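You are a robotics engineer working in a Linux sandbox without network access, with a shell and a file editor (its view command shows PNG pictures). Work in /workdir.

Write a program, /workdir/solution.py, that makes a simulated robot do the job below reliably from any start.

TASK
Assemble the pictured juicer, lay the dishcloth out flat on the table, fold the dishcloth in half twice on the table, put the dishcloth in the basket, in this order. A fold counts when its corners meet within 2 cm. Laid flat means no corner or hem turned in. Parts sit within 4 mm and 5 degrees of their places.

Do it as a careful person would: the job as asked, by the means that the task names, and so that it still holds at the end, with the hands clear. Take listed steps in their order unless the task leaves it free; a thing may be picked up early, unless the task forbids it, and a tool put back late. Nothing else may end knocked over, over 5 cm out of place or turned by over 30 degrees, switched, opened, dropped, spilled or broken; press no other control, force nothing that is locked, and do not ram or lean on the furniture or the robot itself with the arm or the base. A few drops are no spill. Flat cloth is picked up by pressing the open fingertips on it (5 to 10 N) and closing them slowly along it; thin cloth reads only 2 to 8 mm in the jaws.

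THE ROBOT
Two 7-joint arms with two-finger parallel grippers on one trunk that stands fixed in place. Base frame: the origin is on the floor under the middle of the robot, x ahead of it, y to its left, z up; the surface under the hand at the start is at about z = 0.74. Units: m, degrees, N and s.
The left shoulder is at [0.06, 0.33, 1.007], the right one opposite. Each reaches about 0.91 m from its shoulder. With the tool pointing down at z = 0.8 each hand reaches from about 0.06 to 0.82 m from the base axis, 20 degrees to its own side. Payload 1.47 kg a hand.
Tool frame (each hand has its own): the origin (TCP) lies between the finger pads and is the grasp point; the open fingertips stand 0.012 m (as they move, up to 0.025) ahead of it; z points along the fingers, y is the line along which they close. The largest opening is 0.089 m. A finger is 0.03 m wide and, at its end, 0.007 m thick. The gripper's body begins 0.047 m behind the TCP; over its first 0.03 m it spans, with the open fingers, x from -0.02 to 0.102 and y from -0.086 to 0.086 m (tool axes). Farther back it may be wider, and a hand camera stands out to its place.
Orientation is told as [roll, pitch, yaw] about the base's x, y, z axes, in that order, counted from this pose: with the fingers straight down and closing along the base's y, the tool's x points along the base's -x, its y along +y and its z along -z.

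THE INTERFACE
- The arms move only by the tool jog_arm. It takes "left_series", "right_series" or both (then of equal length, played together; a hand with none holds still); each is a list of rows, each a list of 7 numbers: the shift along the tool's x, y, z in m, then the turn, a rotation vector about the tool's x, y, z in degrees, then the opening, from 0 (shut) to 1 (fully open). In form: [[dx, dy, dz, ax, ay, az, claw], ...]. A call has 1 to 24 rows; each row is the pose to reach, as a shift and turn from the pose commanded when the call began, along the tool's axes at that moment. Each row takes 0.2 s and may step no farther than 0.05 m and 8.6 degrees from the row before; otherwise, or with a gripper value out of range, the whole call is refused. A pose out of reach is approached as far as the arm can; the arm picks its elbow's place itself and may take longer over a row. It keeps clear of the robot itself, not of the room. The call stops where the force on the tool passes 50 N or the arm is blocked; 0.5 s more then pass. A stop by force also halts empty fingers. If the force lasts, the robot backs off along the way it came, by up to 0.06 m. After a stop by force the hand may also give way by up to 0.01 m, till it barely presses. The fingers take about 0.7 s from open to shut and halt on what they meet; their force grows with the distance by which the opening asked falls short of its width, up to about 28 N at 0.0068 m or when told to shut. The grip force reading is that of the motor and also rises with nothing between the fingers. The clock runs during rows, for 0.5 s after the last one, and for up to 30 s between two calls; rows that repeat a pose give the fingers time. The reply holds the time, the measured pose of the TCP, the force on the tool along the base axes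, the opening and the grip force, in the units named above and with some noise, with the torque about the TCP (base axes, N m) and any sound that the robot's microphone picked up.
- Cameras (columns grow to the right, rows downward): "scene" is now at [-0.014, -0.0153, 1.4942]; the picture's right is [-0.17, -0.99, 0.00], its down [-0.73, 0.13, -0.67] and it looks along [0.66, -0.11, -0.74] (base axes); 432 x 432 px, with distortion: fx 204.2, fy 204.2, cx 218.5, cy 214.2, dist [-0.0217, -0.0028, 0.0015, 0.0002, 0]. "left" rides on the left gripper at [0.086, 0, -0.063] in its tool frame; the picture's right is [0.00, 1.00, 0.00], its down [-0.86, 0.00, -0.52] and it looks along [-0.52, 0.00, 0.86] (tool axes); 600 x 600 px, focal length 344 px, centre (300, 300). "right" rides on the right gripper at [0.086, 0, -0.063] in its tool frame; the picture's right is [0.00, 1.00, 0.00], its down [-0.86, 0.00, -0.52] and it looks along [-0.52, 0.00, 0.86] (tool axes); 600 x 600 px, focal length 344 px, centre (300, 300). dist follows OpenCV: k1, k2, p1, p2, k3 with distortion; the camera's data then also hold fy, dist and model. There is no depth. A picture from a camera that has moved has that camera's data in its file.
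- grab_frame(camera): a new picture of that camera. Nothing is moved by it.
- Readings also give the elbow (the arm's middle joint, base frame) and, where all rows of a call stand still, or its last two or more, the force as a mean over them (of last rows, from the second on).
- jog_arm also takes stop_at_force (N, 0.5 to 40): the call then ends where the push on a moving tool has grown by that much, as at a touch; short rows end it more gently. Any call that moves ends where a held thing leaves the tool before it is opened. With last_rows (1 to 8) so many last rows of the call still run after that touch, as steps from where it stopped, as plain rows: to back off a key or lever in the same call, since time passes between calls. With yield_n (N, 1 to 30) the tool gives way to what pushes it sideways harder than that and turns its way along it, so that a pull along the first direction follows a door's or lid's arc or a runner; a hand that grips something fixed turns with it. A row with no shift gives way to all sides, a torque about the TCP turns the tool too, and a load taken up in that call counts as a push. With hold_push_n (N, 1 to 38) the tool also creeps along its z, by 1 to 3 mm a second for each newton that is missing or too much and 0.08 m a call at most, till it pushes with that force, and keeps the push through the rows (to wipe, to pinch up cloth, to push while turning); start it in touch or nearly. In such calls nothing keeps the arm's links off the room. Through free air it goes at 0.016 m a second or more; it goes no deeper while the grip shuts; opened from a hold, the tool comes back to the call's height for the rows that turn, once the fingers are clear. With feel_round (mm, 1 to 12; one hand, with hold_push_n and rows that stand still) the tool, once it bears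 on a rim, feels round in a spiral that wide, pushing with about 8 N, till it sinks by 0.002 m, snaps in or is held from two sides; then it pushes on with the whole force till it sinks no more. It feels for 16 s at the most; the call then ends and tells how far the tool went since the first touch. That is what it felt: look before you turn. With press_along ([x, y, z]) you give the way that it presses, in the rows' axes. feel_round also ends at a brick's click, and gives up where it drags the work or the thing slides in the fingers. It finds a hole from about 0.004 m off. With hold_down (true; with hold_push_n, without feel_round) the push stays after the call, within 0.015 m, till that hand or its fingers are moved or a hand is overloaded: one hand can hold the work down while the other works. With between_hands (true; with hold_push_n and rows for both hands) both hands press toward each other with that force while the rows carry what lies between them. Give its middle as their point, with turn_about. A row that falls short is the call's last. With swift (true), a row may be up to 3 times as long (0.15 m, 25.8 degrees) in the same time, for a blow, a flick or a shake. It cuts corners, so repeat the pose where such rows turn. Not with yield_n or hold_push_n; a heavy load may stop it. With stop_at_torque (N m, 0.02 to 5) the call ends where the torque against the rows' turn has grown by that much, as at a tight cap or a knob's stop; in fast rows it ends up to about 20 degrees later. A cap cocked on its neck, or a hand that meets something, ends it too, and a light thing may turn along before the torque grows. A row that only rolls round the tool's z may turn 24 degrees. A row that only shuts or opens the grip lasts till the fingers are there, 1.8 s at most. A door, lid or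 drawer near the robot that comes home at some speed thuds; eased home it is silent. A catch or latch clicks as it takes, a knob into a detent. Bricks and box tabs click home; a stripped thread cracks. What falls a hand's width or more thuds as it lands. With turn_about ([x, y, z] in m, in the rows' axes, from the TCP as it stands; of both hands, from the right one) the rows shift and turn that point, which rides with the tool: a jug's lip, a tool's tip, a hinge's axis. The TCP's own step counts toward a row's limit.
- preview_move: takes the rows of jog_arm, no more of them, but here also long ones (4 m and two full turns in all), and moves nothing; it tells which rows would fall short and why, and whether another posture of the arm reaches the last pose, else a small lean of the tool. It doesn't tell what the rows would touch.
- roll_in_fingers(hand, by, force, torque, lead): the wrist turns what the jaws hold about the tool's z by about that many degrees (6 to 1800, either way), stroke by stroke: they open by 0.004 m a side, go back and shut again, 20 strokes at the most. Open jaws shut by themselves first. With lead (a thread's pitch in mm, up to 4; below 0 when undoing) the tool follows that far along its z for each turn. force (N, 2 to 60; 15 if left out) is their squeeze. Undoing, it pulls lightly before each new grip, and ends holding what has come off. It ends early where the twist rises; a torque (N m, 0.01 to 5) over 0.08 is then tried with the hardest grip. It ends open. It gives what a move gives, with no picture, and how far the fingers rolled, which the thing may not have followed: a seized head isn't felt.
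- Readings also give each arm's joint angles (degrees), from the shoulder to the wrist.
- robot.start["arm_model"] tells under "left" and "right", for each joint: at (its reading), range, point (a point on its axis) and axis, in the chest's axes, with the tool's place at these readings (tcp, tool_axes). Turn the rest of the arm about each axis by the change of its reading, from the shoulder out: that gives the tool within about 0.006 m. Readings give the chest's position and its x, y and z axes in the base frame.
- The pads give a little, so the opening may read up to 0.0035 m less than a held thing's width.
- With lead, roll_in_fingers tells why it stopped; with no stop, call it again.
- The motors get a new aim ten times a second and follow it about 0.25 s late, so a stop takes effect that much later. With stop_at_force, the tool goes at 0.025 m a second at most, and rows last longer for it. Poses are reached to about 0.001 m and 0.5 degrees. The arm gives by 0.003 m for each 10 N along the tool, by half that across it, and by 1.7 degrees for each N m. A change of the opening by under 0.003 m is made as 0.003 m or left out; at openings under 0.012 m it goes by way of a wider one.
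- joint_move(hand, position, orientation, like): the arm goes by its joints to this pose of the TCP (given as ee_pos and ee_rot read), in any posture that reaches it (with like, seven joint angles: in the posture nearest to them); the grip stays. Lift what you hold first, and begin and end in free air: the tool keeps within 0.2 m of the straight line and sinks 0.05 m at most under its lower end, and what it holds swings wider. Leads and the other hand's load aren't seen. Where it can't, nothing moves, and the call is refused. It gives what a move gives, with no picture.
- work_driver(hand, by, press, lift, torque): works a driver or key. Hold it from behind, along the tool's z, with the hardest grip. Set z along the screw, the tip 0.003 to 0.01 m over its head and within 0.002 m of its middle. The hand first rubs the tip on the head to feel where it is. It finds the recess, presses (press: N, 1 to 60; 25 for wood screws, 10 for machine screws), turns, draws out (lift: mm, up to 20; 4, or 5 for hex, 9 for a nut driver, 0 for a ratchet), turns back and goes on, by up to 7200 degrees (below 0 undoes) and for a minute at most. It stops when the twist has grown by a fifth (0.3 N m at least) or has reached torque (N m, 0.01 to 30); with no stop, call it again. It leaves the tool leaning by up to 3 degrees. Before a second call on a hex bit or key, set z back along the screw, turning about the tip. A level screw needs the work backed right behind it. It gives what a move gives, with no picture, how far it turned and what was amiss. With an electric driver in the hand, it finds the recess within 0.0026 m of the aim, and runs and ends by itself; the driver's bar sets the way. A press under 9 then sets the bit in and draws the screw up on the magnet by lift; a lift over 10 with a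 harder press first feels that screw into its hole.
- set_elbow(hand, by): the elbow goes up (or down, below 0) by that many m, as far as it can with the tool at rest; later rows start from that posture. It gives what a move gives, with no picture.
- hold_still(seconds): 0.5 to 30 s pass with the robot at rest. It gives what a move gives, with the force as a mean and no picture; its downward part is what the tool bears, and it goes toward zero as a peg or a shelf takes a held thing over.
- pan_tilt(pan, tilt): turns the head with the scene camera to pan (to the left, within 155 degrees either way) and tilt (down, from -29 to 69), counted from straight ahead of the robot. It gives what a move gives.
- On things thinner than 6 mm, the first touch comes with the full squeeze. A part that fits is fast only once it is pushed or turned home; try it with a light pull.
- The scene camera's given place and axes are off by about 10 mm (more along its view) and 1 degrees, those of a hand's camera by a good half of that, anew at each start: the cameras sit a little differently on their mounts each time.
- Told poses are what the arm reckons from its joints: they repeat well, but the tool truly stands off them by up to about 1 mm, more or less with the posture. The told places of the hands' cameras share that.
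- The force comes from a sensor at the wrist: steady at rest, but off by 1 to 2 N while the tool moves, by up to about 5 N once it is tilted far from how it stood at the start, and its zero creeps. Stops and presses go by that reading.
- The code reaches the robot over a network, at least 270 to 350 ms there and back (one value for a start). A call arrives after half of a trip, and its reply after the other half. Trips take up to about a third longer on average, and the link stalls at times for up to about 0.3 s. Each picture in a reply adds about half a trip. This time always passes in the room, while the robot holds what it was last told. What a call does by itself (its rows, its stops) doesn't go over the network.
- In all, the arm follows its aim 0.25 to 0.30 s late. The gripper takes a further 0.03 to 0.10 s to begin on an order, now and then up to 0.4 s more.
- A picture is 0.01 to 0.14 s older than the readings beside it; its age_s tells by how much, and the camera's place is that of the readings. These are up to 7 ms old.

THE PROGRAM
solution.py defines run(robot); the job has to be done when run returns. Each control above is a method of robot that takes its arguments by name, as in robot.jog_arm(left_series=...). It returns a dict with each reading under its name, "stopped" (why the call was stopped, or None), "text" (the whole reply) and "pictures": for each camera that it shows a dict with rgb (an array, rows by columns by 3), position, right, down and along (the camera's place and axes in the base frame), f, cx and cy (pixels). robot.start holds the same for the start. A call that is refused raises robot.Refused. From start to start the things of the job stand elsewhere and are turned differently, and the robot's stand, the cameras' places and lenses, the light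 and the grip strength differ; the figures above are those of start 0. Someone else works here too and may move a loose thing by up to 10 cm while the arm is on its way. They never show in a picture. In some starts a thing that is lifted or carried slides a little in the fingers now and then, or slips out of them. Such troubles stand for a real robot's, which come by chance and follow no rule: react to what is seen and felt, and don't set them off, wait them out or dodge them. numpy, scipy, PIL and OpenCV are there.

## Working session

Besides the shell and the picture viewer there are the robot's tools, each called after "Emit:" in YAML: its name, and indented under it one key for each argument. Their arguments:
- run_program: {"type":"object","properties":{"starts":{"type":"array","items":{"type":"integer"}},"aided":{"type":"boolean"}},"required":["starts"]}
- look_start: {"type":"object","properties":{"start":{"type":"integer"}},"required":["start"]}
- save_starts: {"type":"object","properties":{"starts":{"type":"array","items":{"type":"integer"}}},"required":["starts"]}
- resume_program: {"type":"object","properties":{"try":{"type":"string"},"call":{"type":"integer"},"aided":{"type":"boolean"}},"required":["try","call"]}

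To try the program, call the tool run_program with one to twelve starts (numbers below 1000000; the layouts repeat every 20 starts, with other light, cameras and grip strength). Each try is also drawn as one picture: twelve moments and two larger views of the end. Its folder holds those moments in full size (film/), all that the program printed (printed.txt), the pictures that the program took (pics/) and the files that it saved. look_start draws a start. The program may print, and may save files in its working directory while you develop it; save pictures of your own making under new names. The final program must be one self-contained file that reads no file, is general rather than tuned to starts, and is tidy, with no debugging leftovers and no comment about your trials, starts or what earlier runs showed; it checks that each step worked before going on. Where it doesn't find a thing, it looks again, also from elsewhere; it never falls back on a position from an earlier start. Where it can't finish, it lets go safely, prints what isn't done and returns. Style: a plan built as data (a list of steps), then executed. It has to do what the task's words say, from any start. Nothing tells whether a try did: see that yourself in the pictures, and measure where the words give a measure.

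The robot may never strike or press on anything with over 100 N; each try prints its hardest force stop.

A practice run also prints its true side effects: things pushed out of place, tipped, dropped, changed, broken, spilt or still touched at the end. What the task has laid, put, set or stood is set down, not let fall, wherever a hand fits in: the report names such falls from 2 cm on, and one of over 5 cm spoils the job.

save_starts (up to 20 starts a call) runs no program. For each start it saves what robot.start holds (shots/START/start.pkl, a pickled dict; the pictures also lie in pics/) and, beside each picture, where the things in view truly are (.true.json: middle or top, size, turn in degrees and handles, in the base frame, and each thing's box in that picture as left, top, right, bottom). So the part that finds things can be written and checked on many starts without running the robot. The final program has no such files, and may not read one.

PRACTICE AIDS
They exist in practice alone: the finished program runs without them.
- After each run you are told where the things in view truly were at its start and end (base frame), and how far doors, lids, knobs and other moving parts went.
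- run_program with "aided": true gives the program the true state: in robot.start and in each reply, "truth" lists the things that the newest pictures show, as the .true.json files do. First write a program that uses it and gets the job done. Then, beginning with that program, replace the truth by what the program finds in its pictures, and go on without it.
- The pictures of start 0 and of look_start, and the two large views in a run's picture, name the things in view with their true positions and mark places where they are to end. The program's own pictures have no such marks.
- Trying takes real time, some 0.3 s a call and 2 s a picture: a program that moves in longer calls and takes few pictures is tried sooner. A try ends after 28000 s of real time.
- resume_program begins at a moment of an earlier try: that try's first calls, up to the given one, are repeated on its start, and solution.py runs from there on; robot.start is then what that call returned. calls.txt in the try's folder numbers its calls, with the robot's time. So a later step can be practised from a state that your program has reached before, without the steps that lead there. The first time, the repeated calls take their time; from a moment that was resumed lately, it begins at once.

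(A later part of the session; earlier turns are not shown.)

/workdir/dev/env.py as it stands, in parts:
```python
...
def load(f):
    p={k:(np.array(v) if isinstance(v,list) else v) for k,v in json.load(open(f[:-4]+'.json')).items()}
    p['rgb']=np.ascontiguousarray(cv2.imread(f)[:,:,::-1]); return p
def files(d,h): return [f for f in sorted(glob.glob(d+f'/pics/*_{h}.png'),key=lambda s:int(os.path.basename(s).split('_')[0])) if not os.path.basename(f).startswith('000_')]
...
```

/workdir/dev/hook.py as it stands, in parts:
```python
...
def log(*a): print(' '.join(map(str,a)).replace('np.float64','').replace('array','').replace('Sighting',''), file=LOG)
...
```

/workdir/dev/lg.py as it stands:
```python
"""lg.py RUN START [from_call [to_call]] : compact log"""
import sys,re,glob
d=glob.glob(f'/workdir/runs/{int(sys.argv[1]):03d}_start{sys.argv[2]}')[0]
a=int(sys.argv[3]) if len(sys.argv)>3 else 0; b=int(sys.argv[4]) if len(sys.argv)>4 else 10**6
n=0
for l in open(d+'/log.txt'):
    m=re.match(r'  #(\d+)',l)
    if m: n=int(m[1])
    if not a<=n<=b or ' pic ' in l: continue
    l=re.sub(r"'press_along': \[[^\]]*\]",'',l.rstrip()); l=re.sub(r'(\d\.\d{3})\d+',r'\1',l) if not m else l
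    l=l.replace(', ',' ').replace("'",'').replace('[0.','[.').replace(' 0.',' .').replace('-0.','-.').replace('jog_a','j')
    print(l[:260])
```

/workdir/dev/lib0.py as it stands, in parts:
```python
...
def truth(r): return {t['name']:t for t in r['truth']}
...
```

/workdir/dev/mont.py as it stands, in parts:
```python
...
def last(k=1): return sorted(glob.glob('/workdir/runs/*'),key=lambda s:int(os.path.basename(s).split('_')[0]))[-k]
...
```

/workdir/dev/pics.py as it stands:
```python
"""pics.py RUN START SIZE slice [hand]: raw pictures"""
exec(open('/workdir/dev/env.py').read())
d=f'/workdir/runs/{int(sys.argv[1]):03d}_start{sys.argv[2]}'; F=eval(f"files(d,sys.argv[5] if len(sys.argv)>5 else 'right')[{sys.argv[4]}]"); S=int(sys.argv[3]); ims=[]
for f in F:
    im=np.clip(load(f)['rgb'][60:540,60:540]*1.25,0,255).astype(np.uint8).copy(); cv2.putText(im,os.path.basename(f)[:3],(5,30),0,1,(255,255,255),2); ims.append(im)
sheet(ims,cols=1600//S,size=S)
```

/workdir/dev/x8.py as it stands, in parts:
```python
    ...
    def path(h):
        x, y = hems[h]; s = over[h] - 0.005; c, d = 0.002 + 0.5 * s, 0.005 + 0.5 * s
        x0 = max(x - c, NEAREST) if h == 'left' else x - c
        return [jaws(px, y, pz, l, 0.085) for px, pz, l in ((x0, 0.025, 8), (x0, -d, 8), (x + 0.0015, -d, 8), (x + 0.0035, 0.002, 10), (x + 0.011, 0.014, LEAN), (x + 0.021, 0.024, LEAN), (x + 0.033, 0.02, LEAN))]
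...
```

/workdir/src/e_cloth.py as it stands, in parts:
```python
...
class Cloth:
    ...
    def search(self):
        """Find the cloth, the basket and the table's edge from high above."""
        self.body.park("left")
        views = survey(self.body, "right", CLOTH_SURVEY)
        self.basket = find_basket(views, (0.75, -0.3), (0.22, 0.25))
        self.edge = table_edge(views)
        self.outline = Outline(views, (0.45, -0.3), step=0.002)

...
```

View /workdir/v/m.png

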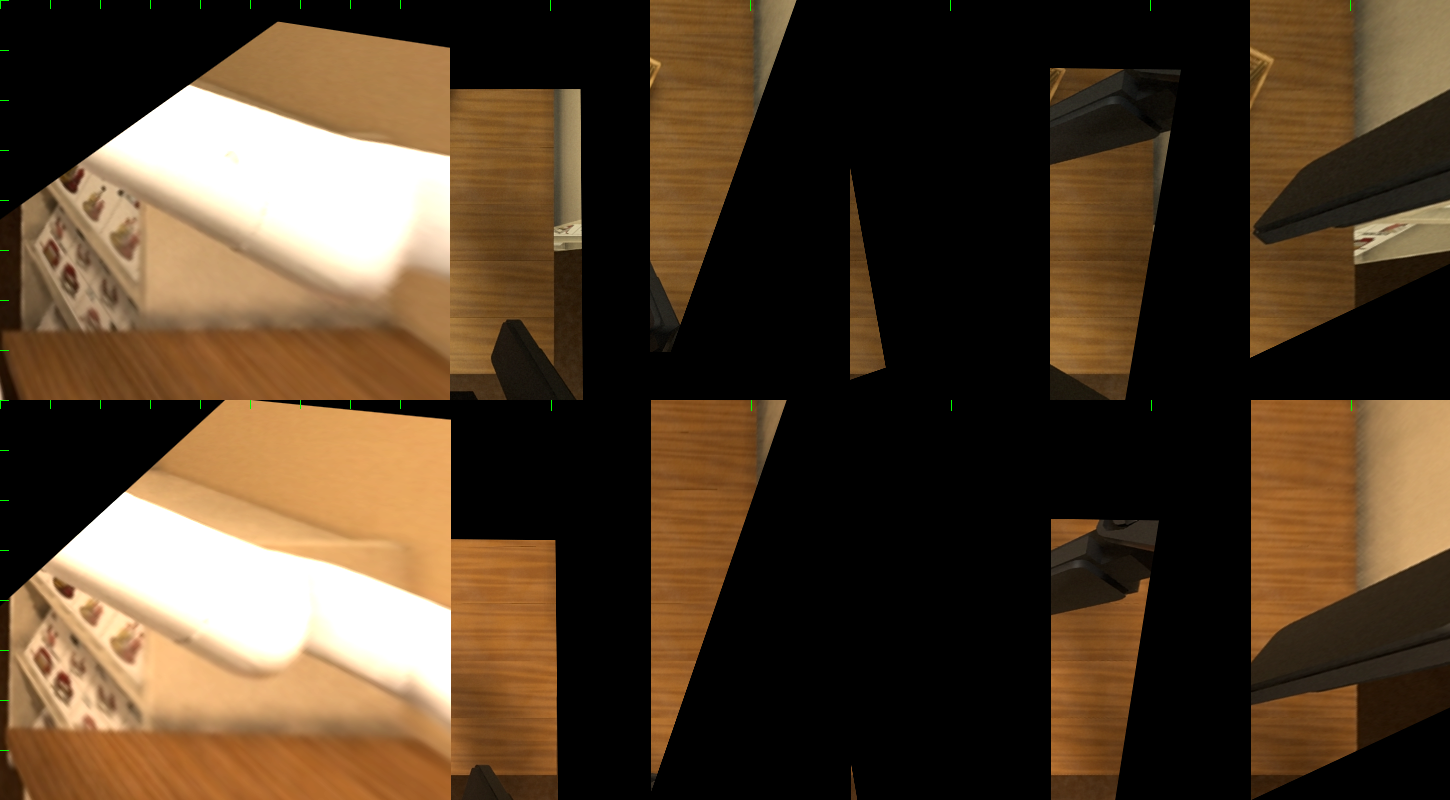

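```bash
cd /workdir; python3 - <<'E'
import pickle,numpy as np,glob
for d in sorted(glob.glob('runs/047_start*')):
    H=pickle.load(open(d+'/truth.pkl','rb')); last={}
    for n,T,r in H:
        for t in T:
            if t['name']=='dishcloth': continue
            p=np.array(t.get('centre') or t['top'])[:2]; k=t['name']
            if k in last and np.linalg.norm(p-last[k][1])>.004: print(d[-2:],k,last[k][0],n,last[k][1],p,t['yaw'],r.get('right_ee_pos'),r.get('left_ee_pos'))
            last[k]=(n,p)
E
python3 dev/lg.py 47 59 37 58 | grep -v -E "^look|^shows|hold_ 0" | cut -c1-200 | sed 's/(CLOTH.*//'; grep "leant" runs/035_start49/log.txt | cut -c1-330 | head -3
```

```text
53 leaflet 66 68 [0.761 0.226] [ 0.654 -0.88 ] -90.0 [0.5572, -0.4676, 0.8437] [0.3004, 0.5496, 1.1198]
53 leaflet 74 74 [ 0.654 -0.88 ] [0.761 0.226] -87.0 [0.5371, -0.476, 0.7893] [0.5392, -0.1239, 0.9405]
53 leaflet 75 75 [0.761 0.226] [ 0.654 -0.88 ] -90.0 [0.5372, -0.476, 0.7893] [0.5391, -0.1238, 0.844]
53 leaflet 75 76 [ 0.654 -0.88 ] [0.761 0.226] -87.0 None None
53 leaflet 76 76 [0.761 0.226] [ 0.654 -0.88 ] -90.0 None None
53 leaflet 76 77 [ 0.654 -0.88 ] [0.761 0.226] -87.0 [0.5372, -0.4759, 0.7893] [0.5497, -0.1277, 0.7757]
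53 leaflet 77 77 [0.761 0.226] [ 0.654 -0.88 ] -90.0 [0.5372, -0.4759, 0.7893] [0.5497, -0.1277, 0.7757]
53 leaflet 78 78 [ 0.654 -0.88 ] [0.761 0.226] -87.0 [0.5372, -0.476, 0.7894] [0.5313, -0.1289, 0.7663]
53 leaflet 78 79 [0.761 0.226] [ 0.654 -0.88 ] -90.0 [0.5372, -0.476, 0.7893] [0.5285, -0.1274, 0.7711]
53 leaflet 79 79 [ 0.654 -0.88 ] [0.761 0.226] -87.0 [0.5372, -0.476, 0.7893] [0.5285, -0.1274, 0.7711]
53 leaflet 80 80 [0.761 0.226] [ 0.654 -0.88 ] -90.0 [0.5358, -0.4743, 0.7964] [0.5304, -0.1285, 0.7877]
53 leaflet 80 81 [ 0.654 -0.88 ] [0.761 0.226] -87.0 [0.5358, -0.4741, 0.7959] [0.528, -0.1265, 0.7815]
53 leaflet 81 81 [0.761 0.226] [ 0.654 -0.88 ] -90.0 [0.5358, -0.4741, 0.7959] [0.528, -0.1265, 0.7815]
53 leaflet 81 82 [ 0.654 -0.88 ] [0.761 0.226] -87.0 [0.5113, -0.4619, 0.8891] [0.4997, -0.0971, 0.8778]
53 leaflet 82 82 [0.761 0.226] [ 0.654 -0.88 ] -90.0 [0.5113, -0.4619, 0.8891] [0.4997, -0.0971, 0.8778]
53 leaflet 82 83 [ 0.654 -0.88 ] [0.761 0.226] -87.0 [0.511, -0.4622, 0.8886] [0.4995, -0.0972, 0.8774]
53 leaflet 83 83 [0.761 0.226] [ 0.654 -0.88 ] -90.0 [0.511, -0.4622, 0.8886] [0.4995, -0.0972, 0.8774]
53 leaflet 83 84 [ 0.654 -0.88 ] [0.761 0.226] -87.0 [0.6411, -0.4733, 1.0493] [0.6327, -0.1155, 1.0473]
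53 leaflet 84 97 [0.761 0.226] [ 0.654 -0.88 ] -90.0 [0.538, -0.4769, 0.8446] [0.3012, 0.5494, 1.1199]
53 leaflet 102 103 [ 0.654 -0.88 ] [0.761 0.226] -87.0 [0.5187, -0.4742, 0.7949] [0.533, -0.1065, 0.9093]
53 leaflet 103 103 [0.761 0.226] [ 0.654 -0.88 ] -90.0 [0.5187, -0.4742, 0.7949] [0.533, -0.1065, 0.9093]
53 leaflet 103 104 [ 0.654 -0.88 ] [0.761 0.226] -87.0 [0.5187, -0.4742, 0.7949] [0.5331, -0.107, 0.8454]
53 leaflet 104 104 [0.761 0.226] [ 0.654 -0.88 ] -90.0 [0.5187, -0.4742, 0.7949] [0.5331, -0.107, 0.8454]
53 leaflet 104 105 [ 0.654 -0.88 ] [0.761 0.226] -87.0 None None
53 leaflet 105 105 [0.761 0.226] [ 0.654 -0.88 ] -90.0 None None
53 leaflet 105 106 [ 0.654 -0.88 ] [0.761 0.226] -87.0 [0.5187, -0.4742, 0.7949] [0.5399, -0.1161, 0.777]
53 leaflet 106 106 [0.761 0.226] [ 0.654 -0.88 ] -90.0 [0.5187, -0.4742, 0.7949] [0.5399, -0.1161, 0.777]
53 leaflet 106 107 [ 0.654 -0.88 ] [0.761 0.226] -87.0 [0.5187, -0.4742, 0.7949] [0.5228, -0.1164, 0.7655]
53 leaflet 107 107 [0.761 0.226] [ 0.654 -0.88 ] -90.0 [0.5187, -0.4742, 0.7949] [0.5228, -0.1164, 0.7655]
53 leaflet 107 108 [ 0.654 -0.88 ] [0.761 0.226] -87.0 [0.5187, -0.4742, 0.7949] [0.5141, -0.1127, 0.7723]
53 leaflet 108 108 [0.761 0.226] [ 0.654 -0.88 ] -90.0 [0.5187, -0.4742, 0.7949] [0.5141, -0.1127, 0.7723]
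53 leaflet 108 109 [ 0.654 -0.88 ] [0.761 0.226] -87.0 [0.518, -0.4747, 0.8081] [0.5158, -0.1152, 0.7992]
53 leaflet 109 109 [0.761 0.226] [ 0.654 -0.88 ] -90.0 [0.518, -0.4747, 0.8081] [0.5158, -0.1152, 0.7992]
53 leaflet 109 110 [ 0.654 -0.88 ] [0.761 0.226] -87.0 [0.5181, -0.4747, 0.8081] [0.5142, -0.113, 0.7948]
53 leaflet 110 110 [0.761 0.226] [ 0.654 -0.88 ] -90.0 [0.5181, -0.4747, 0.8081] [0.5142, -0.113, 0.7948]
53 leaflet 110 111 [ 0.654 -0.88 ] [0.761 0.226] -87.0 [0.4773, -0.4532, 0.9695] [0.4725, -0.0657, 0.961]
53 leaflet 113 113 [0.761 0.226] [ 0.654 -0.88 ] -90.0 [0.6396, -0.4865, 1.0509] [0.6333, -0.1044, 1.0493]
53 leaflet 135 135 [ 0.654 -0.88 ] [0.761 0.226] -87.0 [0.4734, -0.4786, 0.7768] [0.4754, -0.1194, 0.7743]
53 leaflet 135 136 [0.761 0.226] [ 0.654 -0.88 ] -90.0 [0.4731, -0.4785, 0.8368] [0.4747, -0.1195, 0.8342]
53 leaflet 136 136 [ 0.654 -0.88 ] [0.761 0.226] -87.0 [0.4731, -0.4785, 0.8368] [0.4747, -0.1195, 0.8342]
53 leaflet 136 137 [0.761 0.226] [ 0.654 -0.88 ] -90.0 [0.4729, -0.4786, 0.8365] [0.4611, -0.1044, 1.1166]
53 leaflet 205 216 [ 0.654 -0.88 ] [0.761 0.226] -87.0 [0.7906, -0.1733, 0.7841] [0.3009, 0.5494, 1.1201]
55 leaflet 191 216 [0.819 0.159] [ 0.704 -0.93 ] -90.0 [0.5756, -0.53, 0.7648] [0.3006, 0.5494, 1.1199]
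55 leaflet 240 250 [ 0.704 -0.93 ] [0.819 0.159] -87.0 [0.7484, -0.1727, 1.0791] [0.3005, 0.5501, 1.1208]
55 leaflet 251 252 [0.819 0.159] [ 0.704 -0.93 ] -90.0 [0.5552, -0.5289, 0.8464] [0.3008, 0.5498, 1.1209]
55 leaflet 255 267 [ 0.704 -0.93 ] [0.819 0.159] -87.0 [0.8463, -0.1963, 0.7835] [0.3012, 0.5495, 1.1208]
57 leaflet 109 134 [0.758 0.159] [ 0.654 -0.93 ] -90.0 [0.5296, -0.5293, 0.7651] [0.3003, 0.55, 1.1195]
57 leaflet 167 173 [ 0.654 -0.93 ] [0.758 0.159] -91.0 [0.679, -0.1698, 1.0787] [0.3002, 0.5501, 1.1196]
57 leaflet 174 175 [0.758 0.159] [ 0.654 -0.93 ] -90.0 [0.5088, -0.5319, 0.8476] [0.3002, 0.5501, 1.1196]
57 leaflet 178 189 [ 0.654 -0.93 ] [0.758 0.159] -91.0 [0.8023, -0.1916, 0.7842] [0.3004, 0.5498, 1.1196]
59 linen tray 50 51 [ 0.683 -0.265] [ 0.653 -0.218] -111.0 [0.5157, -0.2661, 1.1495] [0.3336, -0.1732, 1.1526]
59 basket 50 51 [ 0.683 -0.265] [ 0.653 -0.218] -111.0 [0.5157, -0.2661, 1.1495] [0.3336, -0.1732, 1.1526]
59 leaflet 32 56 [0.765 0.131] [0.767 0.136] -87.0 [0.5319, -0.1373, 0.7716] [0.2788, -0.134, 0.7741]
side .191 [ .360 -.202] 0 [ .571 -.273] 0
  #38 83.5 joint 0  r [.5486 -.2935 1.0228] [2.1 6.0 -169.5] F[.5 .2 .1] w0.0888
  #39 85.8 j 6  r [.5484 -.2926 .845] [2.1 6.1 -169.5] F[.6 -.2 .0] w0.0416
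below right [ .571 -.273] (([ .559 -.282 ]) (0.56)) 
  #41 88.5 j 6  r [.5456 -.2942 .7757] [2.1 -.1 167.6] F[.7 .1 .1] w0.0416
  #42 94.1 j 21 {hold_push_n: 8} r [.5432 -.3134 .7668] [1.9 .3 167.3] F[.2 1.23 7.95] w0.0023
  #43 95.4 j 2  r [.5414 -.3144 .7741] [2.0 .0 167.2] F[.4 -.1 .3] w0.0023
pinched [(right .002)] 
  #44 97.3 j 4  r [.5406 -.3283 .7905] [-29.4 -6.3 169.2] F[.6 -.1 .0] w0.0023
  #45 103.1 j 24  l [.4048 -.1612 .9822] [2.0 -.3 149.4] F[-.5 .1 -.5] w0.0576
  #46 105.2 j 6  l [.3617 -.2216 .8446] [1.9 .1 147.0] F[-.2 -.3 .5] w0.0424
below left [ .360 -.202] (([ .359 -.198]) (0.92)) 
  #48 107.8 j 5  l [.361 -.2173 .776] [1.9 .1 147.0] F[.0 .2 .0] w0.0424
  #49 112.8 j 21 {hold_push_n: 8} l [.352 -.2367 .7649] [2.4 .4 147.1] F[1.13 .94 7.99] w0.0029
  #50 114.1 j 2  l [.3496 -.2345 .7719] [2.1 -.1 147.1] F[.1 .0 -.2] w0.0029
pinched [(left .002)] 
  #51 118.4 j 17  l [.3336 -.1732 1.1526] [28.5 9.8 162.5] F[-.1 -.39 .13] w0.0029 r [.5157 -.2661 1.1495] [-33.3 3.3 159.1] F[.16 -.03 -.3] w0.0023
hung .199 -.042 
  #53 122.2 j 12 {stop_at_force: 3} l [.3068 -.1635 1.1528] [26.6 9.7 162.0] F[1.1 -.9 -.2] w0.0029 r [.542 -.2752 1.149] [-33.3 3.6 159.0] F[-.7 .1 -.2] w0.0023 STOP stopped in row 5 (left hand): for
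stretched .256 1.166 
  #55 128.7 j 17  l [.2761 -.5275 1.1285] [79.9 3.5 -177.0] F[.53 -1.11 1.12] w0.0029 r [.5253 -.5654 1.1459] [-30.6 14.2 176.2] F[-.07 -.13 -.19] w0.0023
over .416 
  #56 135.1 j 23  l [.2788 -.134 .7741] [-.6 .2 179.8] F[.1 -.1 -.7] w0.0029 r [.5319 -.1373 .7716] [.0 .2 -179.9] F[.2 .0 -.1] w0.0023
laid 
  #57 139.4 j 17 {hold_push_n: 4} l [.2788 -.1145 .7648] [-.3 .2 179.7] F[-.4 -1.1 3.1] w0.042 r [.5321 -.1164 .7653] [.0 .0 -179.8] F[-.3 -1.9 5.4] w0.0424
  #58 141.4 j 5  l [.2788 -.1131 .8232] [-.6 .1 179.8] F[-.2 .0 -.5] w0.0416 r [.5322 -.1164 .8242] [-.1 .0 -179.8] F[.5 -.2 .0] w0.042
released 
  #160 401.4 jog_a 4  r [0.4628, -0.4535, 0.7939] [-1.6, -28.5, 94.0] F[-0.1, -0.4, -0.4] w0.0029 STOP stopped in row 4 (right hand): the arm was blocked (hand on something outside) the right wrist leant on something, up to 42 N | hardest press of base, trunk or arm so far: 40 N | stops so far: 1 {'the right wrist leant on somet
```

```bash
cd /workdir; python3 - <<'E'
exec(open('/workdir/dev/env.py').read())
d='runs/047_start59'; F=files(d,'right'); print([os.path.basename(f) for f in F[:12]])
ims=[load(F[i])['rgb'] for i in (1,5,7)]
ims=[cv2.resize(ims[0][100:400,250:550],(520,520)),cv2.resize(ims[1][130:430,130:430],(520,520)),cv2.resize(ims[2][50:550,50:550],(520,520))]
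cv2.imwrite('v/m.png',np.hstack(ims)[:,:,::-1])
E
```

```text
['030_right.png', '032_right.png', '035_right.png', '038_right.png', '041_right.png', '045_right.png', '048_right.png', '052_right.png', '084_right.png', '086_right.png', '090_right.png', '119_right.png']
```

View /workdir/v/m.png

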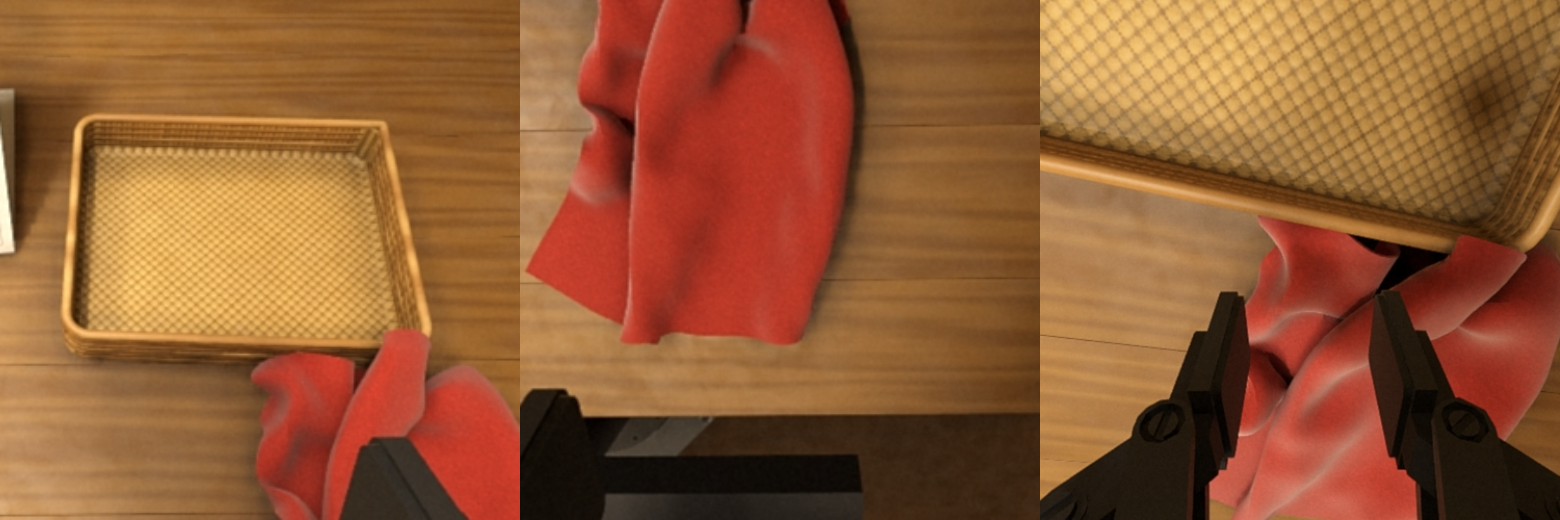

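```bash
cd /workdir; cat > dev/flip.py <<'E'
import sys,re,glob,ast,numpy as np
def cloth(l):
    m=re.search(r"\('CLOTH', (\[\[.*?\]\]), ([\d.]+), ([\d.]+)\)",l)
    return m and (np.array(ast.literal_eval(m[1])),float(m[2]))
def hands(l): return {h:(np.array(ast.literal_eval(p)),np.array(ast.literal_eval(F)),float(w)) for h,p,F,w in re.findall(r' ([lr]) (\[[^\]]*\]) \[[^\]]*\] F(\[[^\]]*\]) w([\d.]+)',l)}
I=lambda v:re.sub(r' +',' ',str(np.round(1000*np.array(v)).astype(int))).replace('[ ','[')
for d in sorted(glob.glob(f'/workdir/runs/{int(sys.argv[1]):03d}_start*')):
    L=open(d+'/log.txt').read().split('\n')
    for i,l in enumerate(L):
        if l.startswith('laid') and 'hold_push' not in L[i+1] and i+3<len(L) and L[i+3].startswith('released'):
            H=hands(L[i-1]); c,_=cloth(l); e,o=cloth(L[i+3]); ids=[int(np.argmin(np.linalg.norm(c[:,:2]-H[h][0][:2],axis=1))) for h in 'lr']
            print(d[-2:],L[i-1].split()[0],'open',o,'OOR' if 'OOR' in L[i+1] else '',*[f"| {h} w{H[h][2]*1000:.1f} z{(H[h][0][2]-.7657)*1000:.0f} F{H[h][1][2]} corner {I(c[k]-[*H[h][0][:2],.741])} -> {I(e[k]-[*H[h][0][:2],.741])}" for h,k in zip('lr',ids)])
E
python3 dev/flip.py 47
```

```text
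50 #85 open 0.99  | l w2.9 z10 F0.3 corner [0 9 10] -> [-33 11 12] | r w2.4 z6 F0.1 corner [1 -11 7] -> [-34 -10 10]
51 #88 open 1.0  | l w2.7 z9 F2.4 corner [0 12 9] -> [-55 9 3] | r w2.7 z5 F-0.1 corner [1 -12 5] -> [-31 -8 15]
51 #117 open 0.99  | l w3.1 z8 F0.0 corner [3 7 6] -> [-34 9 5] | r w2.7 z5 F-0.2 corner [0 -12 5] -> [-37 -13 1]
52 #86 open 1.0 OOR | l w2.3 z8 F0.1 corner [8 35 12] -> [-38 34 5] | r w2.9 z5 F0.0 corner [1 -8 5] -> [-34 -7 9]
53 #85 open 0.98 OOR | l w4.9 z6 F-0.2 corner [1 -5 6] -> [-40 2 16] | r w2.9 z10 F0.3 corner [1 -13 9] -> [-36 -14 8]
53 #114 open 1.0 OOR | l w2.3 z7 F0.2 corner [0 7 7] -> [-37 6 5] | r w2.3 z8 F0.2 corner [1 -11 8] -> [-37 -12 0]
54 #92 open 0.99  | l w4.8 z13 F6.9 corner [3 2 5] -> [-55 14 16] | r w2.9 z8 F0.3 corner [0 -11 25] -> [-36 -16 0]
55 #80 open 0.56  | l w2.3 z5 F0.5 corner [0 10 6] -> [-20 5 0] | r w2.9 z5 F0.4 corner [-2 -11 0] -> [-73 -6 -10]
55 #109 open 0.48  | l w2.9 z5 F0.0 corner [0 5 6] -> [-28 11 9] | r w2.9 z6 F0.5 corner [0 -11 10] -> [-51 3 0]
55 #169 open 0.99  | l w2.3 z7 F0.1 corner [0 9 7] -> [-38 8 0] | r w2.9 z6 F0.6 corner [1 -12 5] -> [-36 -11 2]
56 #85 open 0.89  | l w2.3 z9 F0.8 corner [17 10 6] -> [15 8 4] | r w2.3 z7 F-0.4 corner [0 -12 8] -> [24 -10 4]
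56 #121 open 0.98  | l w2.3 z8 F2.7 corner [5 -18 8] -> [-41 -8 0] | r w2.3 z4 F0.2 corner [0 -14 7] -> [-50 -4 0]
57 #87 open 1.0 OOR | l w2.4 z4 F0.0 corner [1 10 5] -> [-39 10 4] | r w2.7 z6 F0.1 corner [1 -12 6] -> [-35 -11 8]
58 #115 open 1.0  | l w2.8 z8 F0.1 corner [0 8 9] -> [-38 8 8] | r w2.5 z6 F0.3 corner [0 -10 7] -> [-33 -9 9]
59 #85 open 0.95 OOR | l w2.9 z7 F-0.3 corner [0 5 8] -> [-39 6 2] | r w2.9 z6 F0.2 corner [0 -11 7] -> [-34 -10 12]
59 #120 open 0.82 OOR | l w2.0 z10 F3.0 corner [8 -4 1] -> [19 -4 8] | r w2.3 z6 F1.0 corner [18 -9 1] -> [15 -11 1]
59 #155 open 0.82 OOR | l w2.9 z9 F-0.1 corner [16 7 5] -> [15 6 2] | r w2.9 z6 F0.3 corner [1 11 6] -> [-7 -5 5]
```

```bash
cd /workdir; cat > dev/f2.py <<'E'
"""corner offsets (along the packet toward its crease, across toward its open side, up) from the mean, layer by layer from the bottom of the table's stack"""
import sys,re,glob,ast,numpy as np,pickle
def cloth(l):
    m=re.search(r"\('CLOTH', (\[\[.*?\]\]), ([\d.]+), ([\d.]+)\)",l)
    return m and np.array(ast.literal_eval(m[1]))
I=lambda v:re.sub(r' +',' ',str(np.round(1000*np.array(v)).astype(int))).replace('[ ','[')
for d in sorted(glob.glob(f'/workdir/runs/{int(sys.argv[1]):03d}_start*')):
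    L=open(d+'/log.txt').read().split('\n'); s=[i for i,l in enumerate(L) if l.startswith('STEP put')]
    if not s: continue
    s=s[-1]; c=cloth(next(l for l in L[s::-1] if l.startswith('look'))); o=np.argsort(c[:,2]); out=[]
    f=lambda c,u:' '.join(I(np.r_[(p-c.mean(0))[:2]@np.array([u,[u[1],-u[0]]]).T]) for p in c[o])
    out.append('F2 '+f(c,np.array([-1,0])))
    for l in L[s:]:
        if l.startswith('basket Basket') or re.match(r'basket [\d.]+ ',l): yaw=np.radians(float(re.search(r'yaw=(-?\d+)',l)[1])+180)
        if l.startswith('basket way'): out.append('pitch '+l.split()[2])
        if l.startswith('scooped'): out.append('sc '+f(cloth(l),np.array([-1,0])))
        if l.startswith('released'): out.append('IN '+f(cloth(l),np.array([np.cos(yaw),np.sin(yaw)]))+' z'+I(cloth(l)[o,2]-.745))
    print(d[-2:],' | '.join(out))
E
python3 dev/f2.py 47; python3 dev/pics.py 47 58 400 -8:
```

```text
51 F2 [1 1] [4 3] [-4 -2] [1 -2] | sc [-2 1] [2 3] [-5 -2] [5 -2] | pitch 6 | IN [-4 0] [-2 -2] [-3 3] [9 -1] z[8 7 3 1]
52 F2 [1 -1] [-1 1] [2 1] [-1 -1] | sc [-1 0] [-2 0] [3 0] [1 -1] | pitch 15 | IN [-5 3] [-5 2] [0 4] [11 -8] z[12 2 1 1]
53 F2 [-56 5] [-50 9] [61 -8] [46 -5] | sc [-57 5] [-51 9] [62 -9] [48 -5] | pitch 15 | IN [-11 -2] [-16 5] [23 -7] [4 3] z[2 1 1 1]
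55 F2 [3 0] [2 3] [-3 1] [-1 -4] | sc [0 -1] [0 3] [-4 1] [3 -3] | pitch 24 | IN [-3 -1] [-2 -2] [-6 4] [11 -1] z[10 2 1 1]
57 F2 [4 1] [2 -1] [-3 1] [-5 -1] | sc [2 1] [0 -1] [-1 1] [-2 -1] | pitch 15 | IN [-3 3] [-3 2] [-1 1] [8 -6] z[14 3 2 1]
58 F2 [2 -3] [0 2] [-1 1] [-2 1] | sc [0 -3] [-2 2] [0 1] [1 1] | pitch 15 | IN [-6 5] [-5 0] [0 3] [11 -8] z[12 2 1 1]
```

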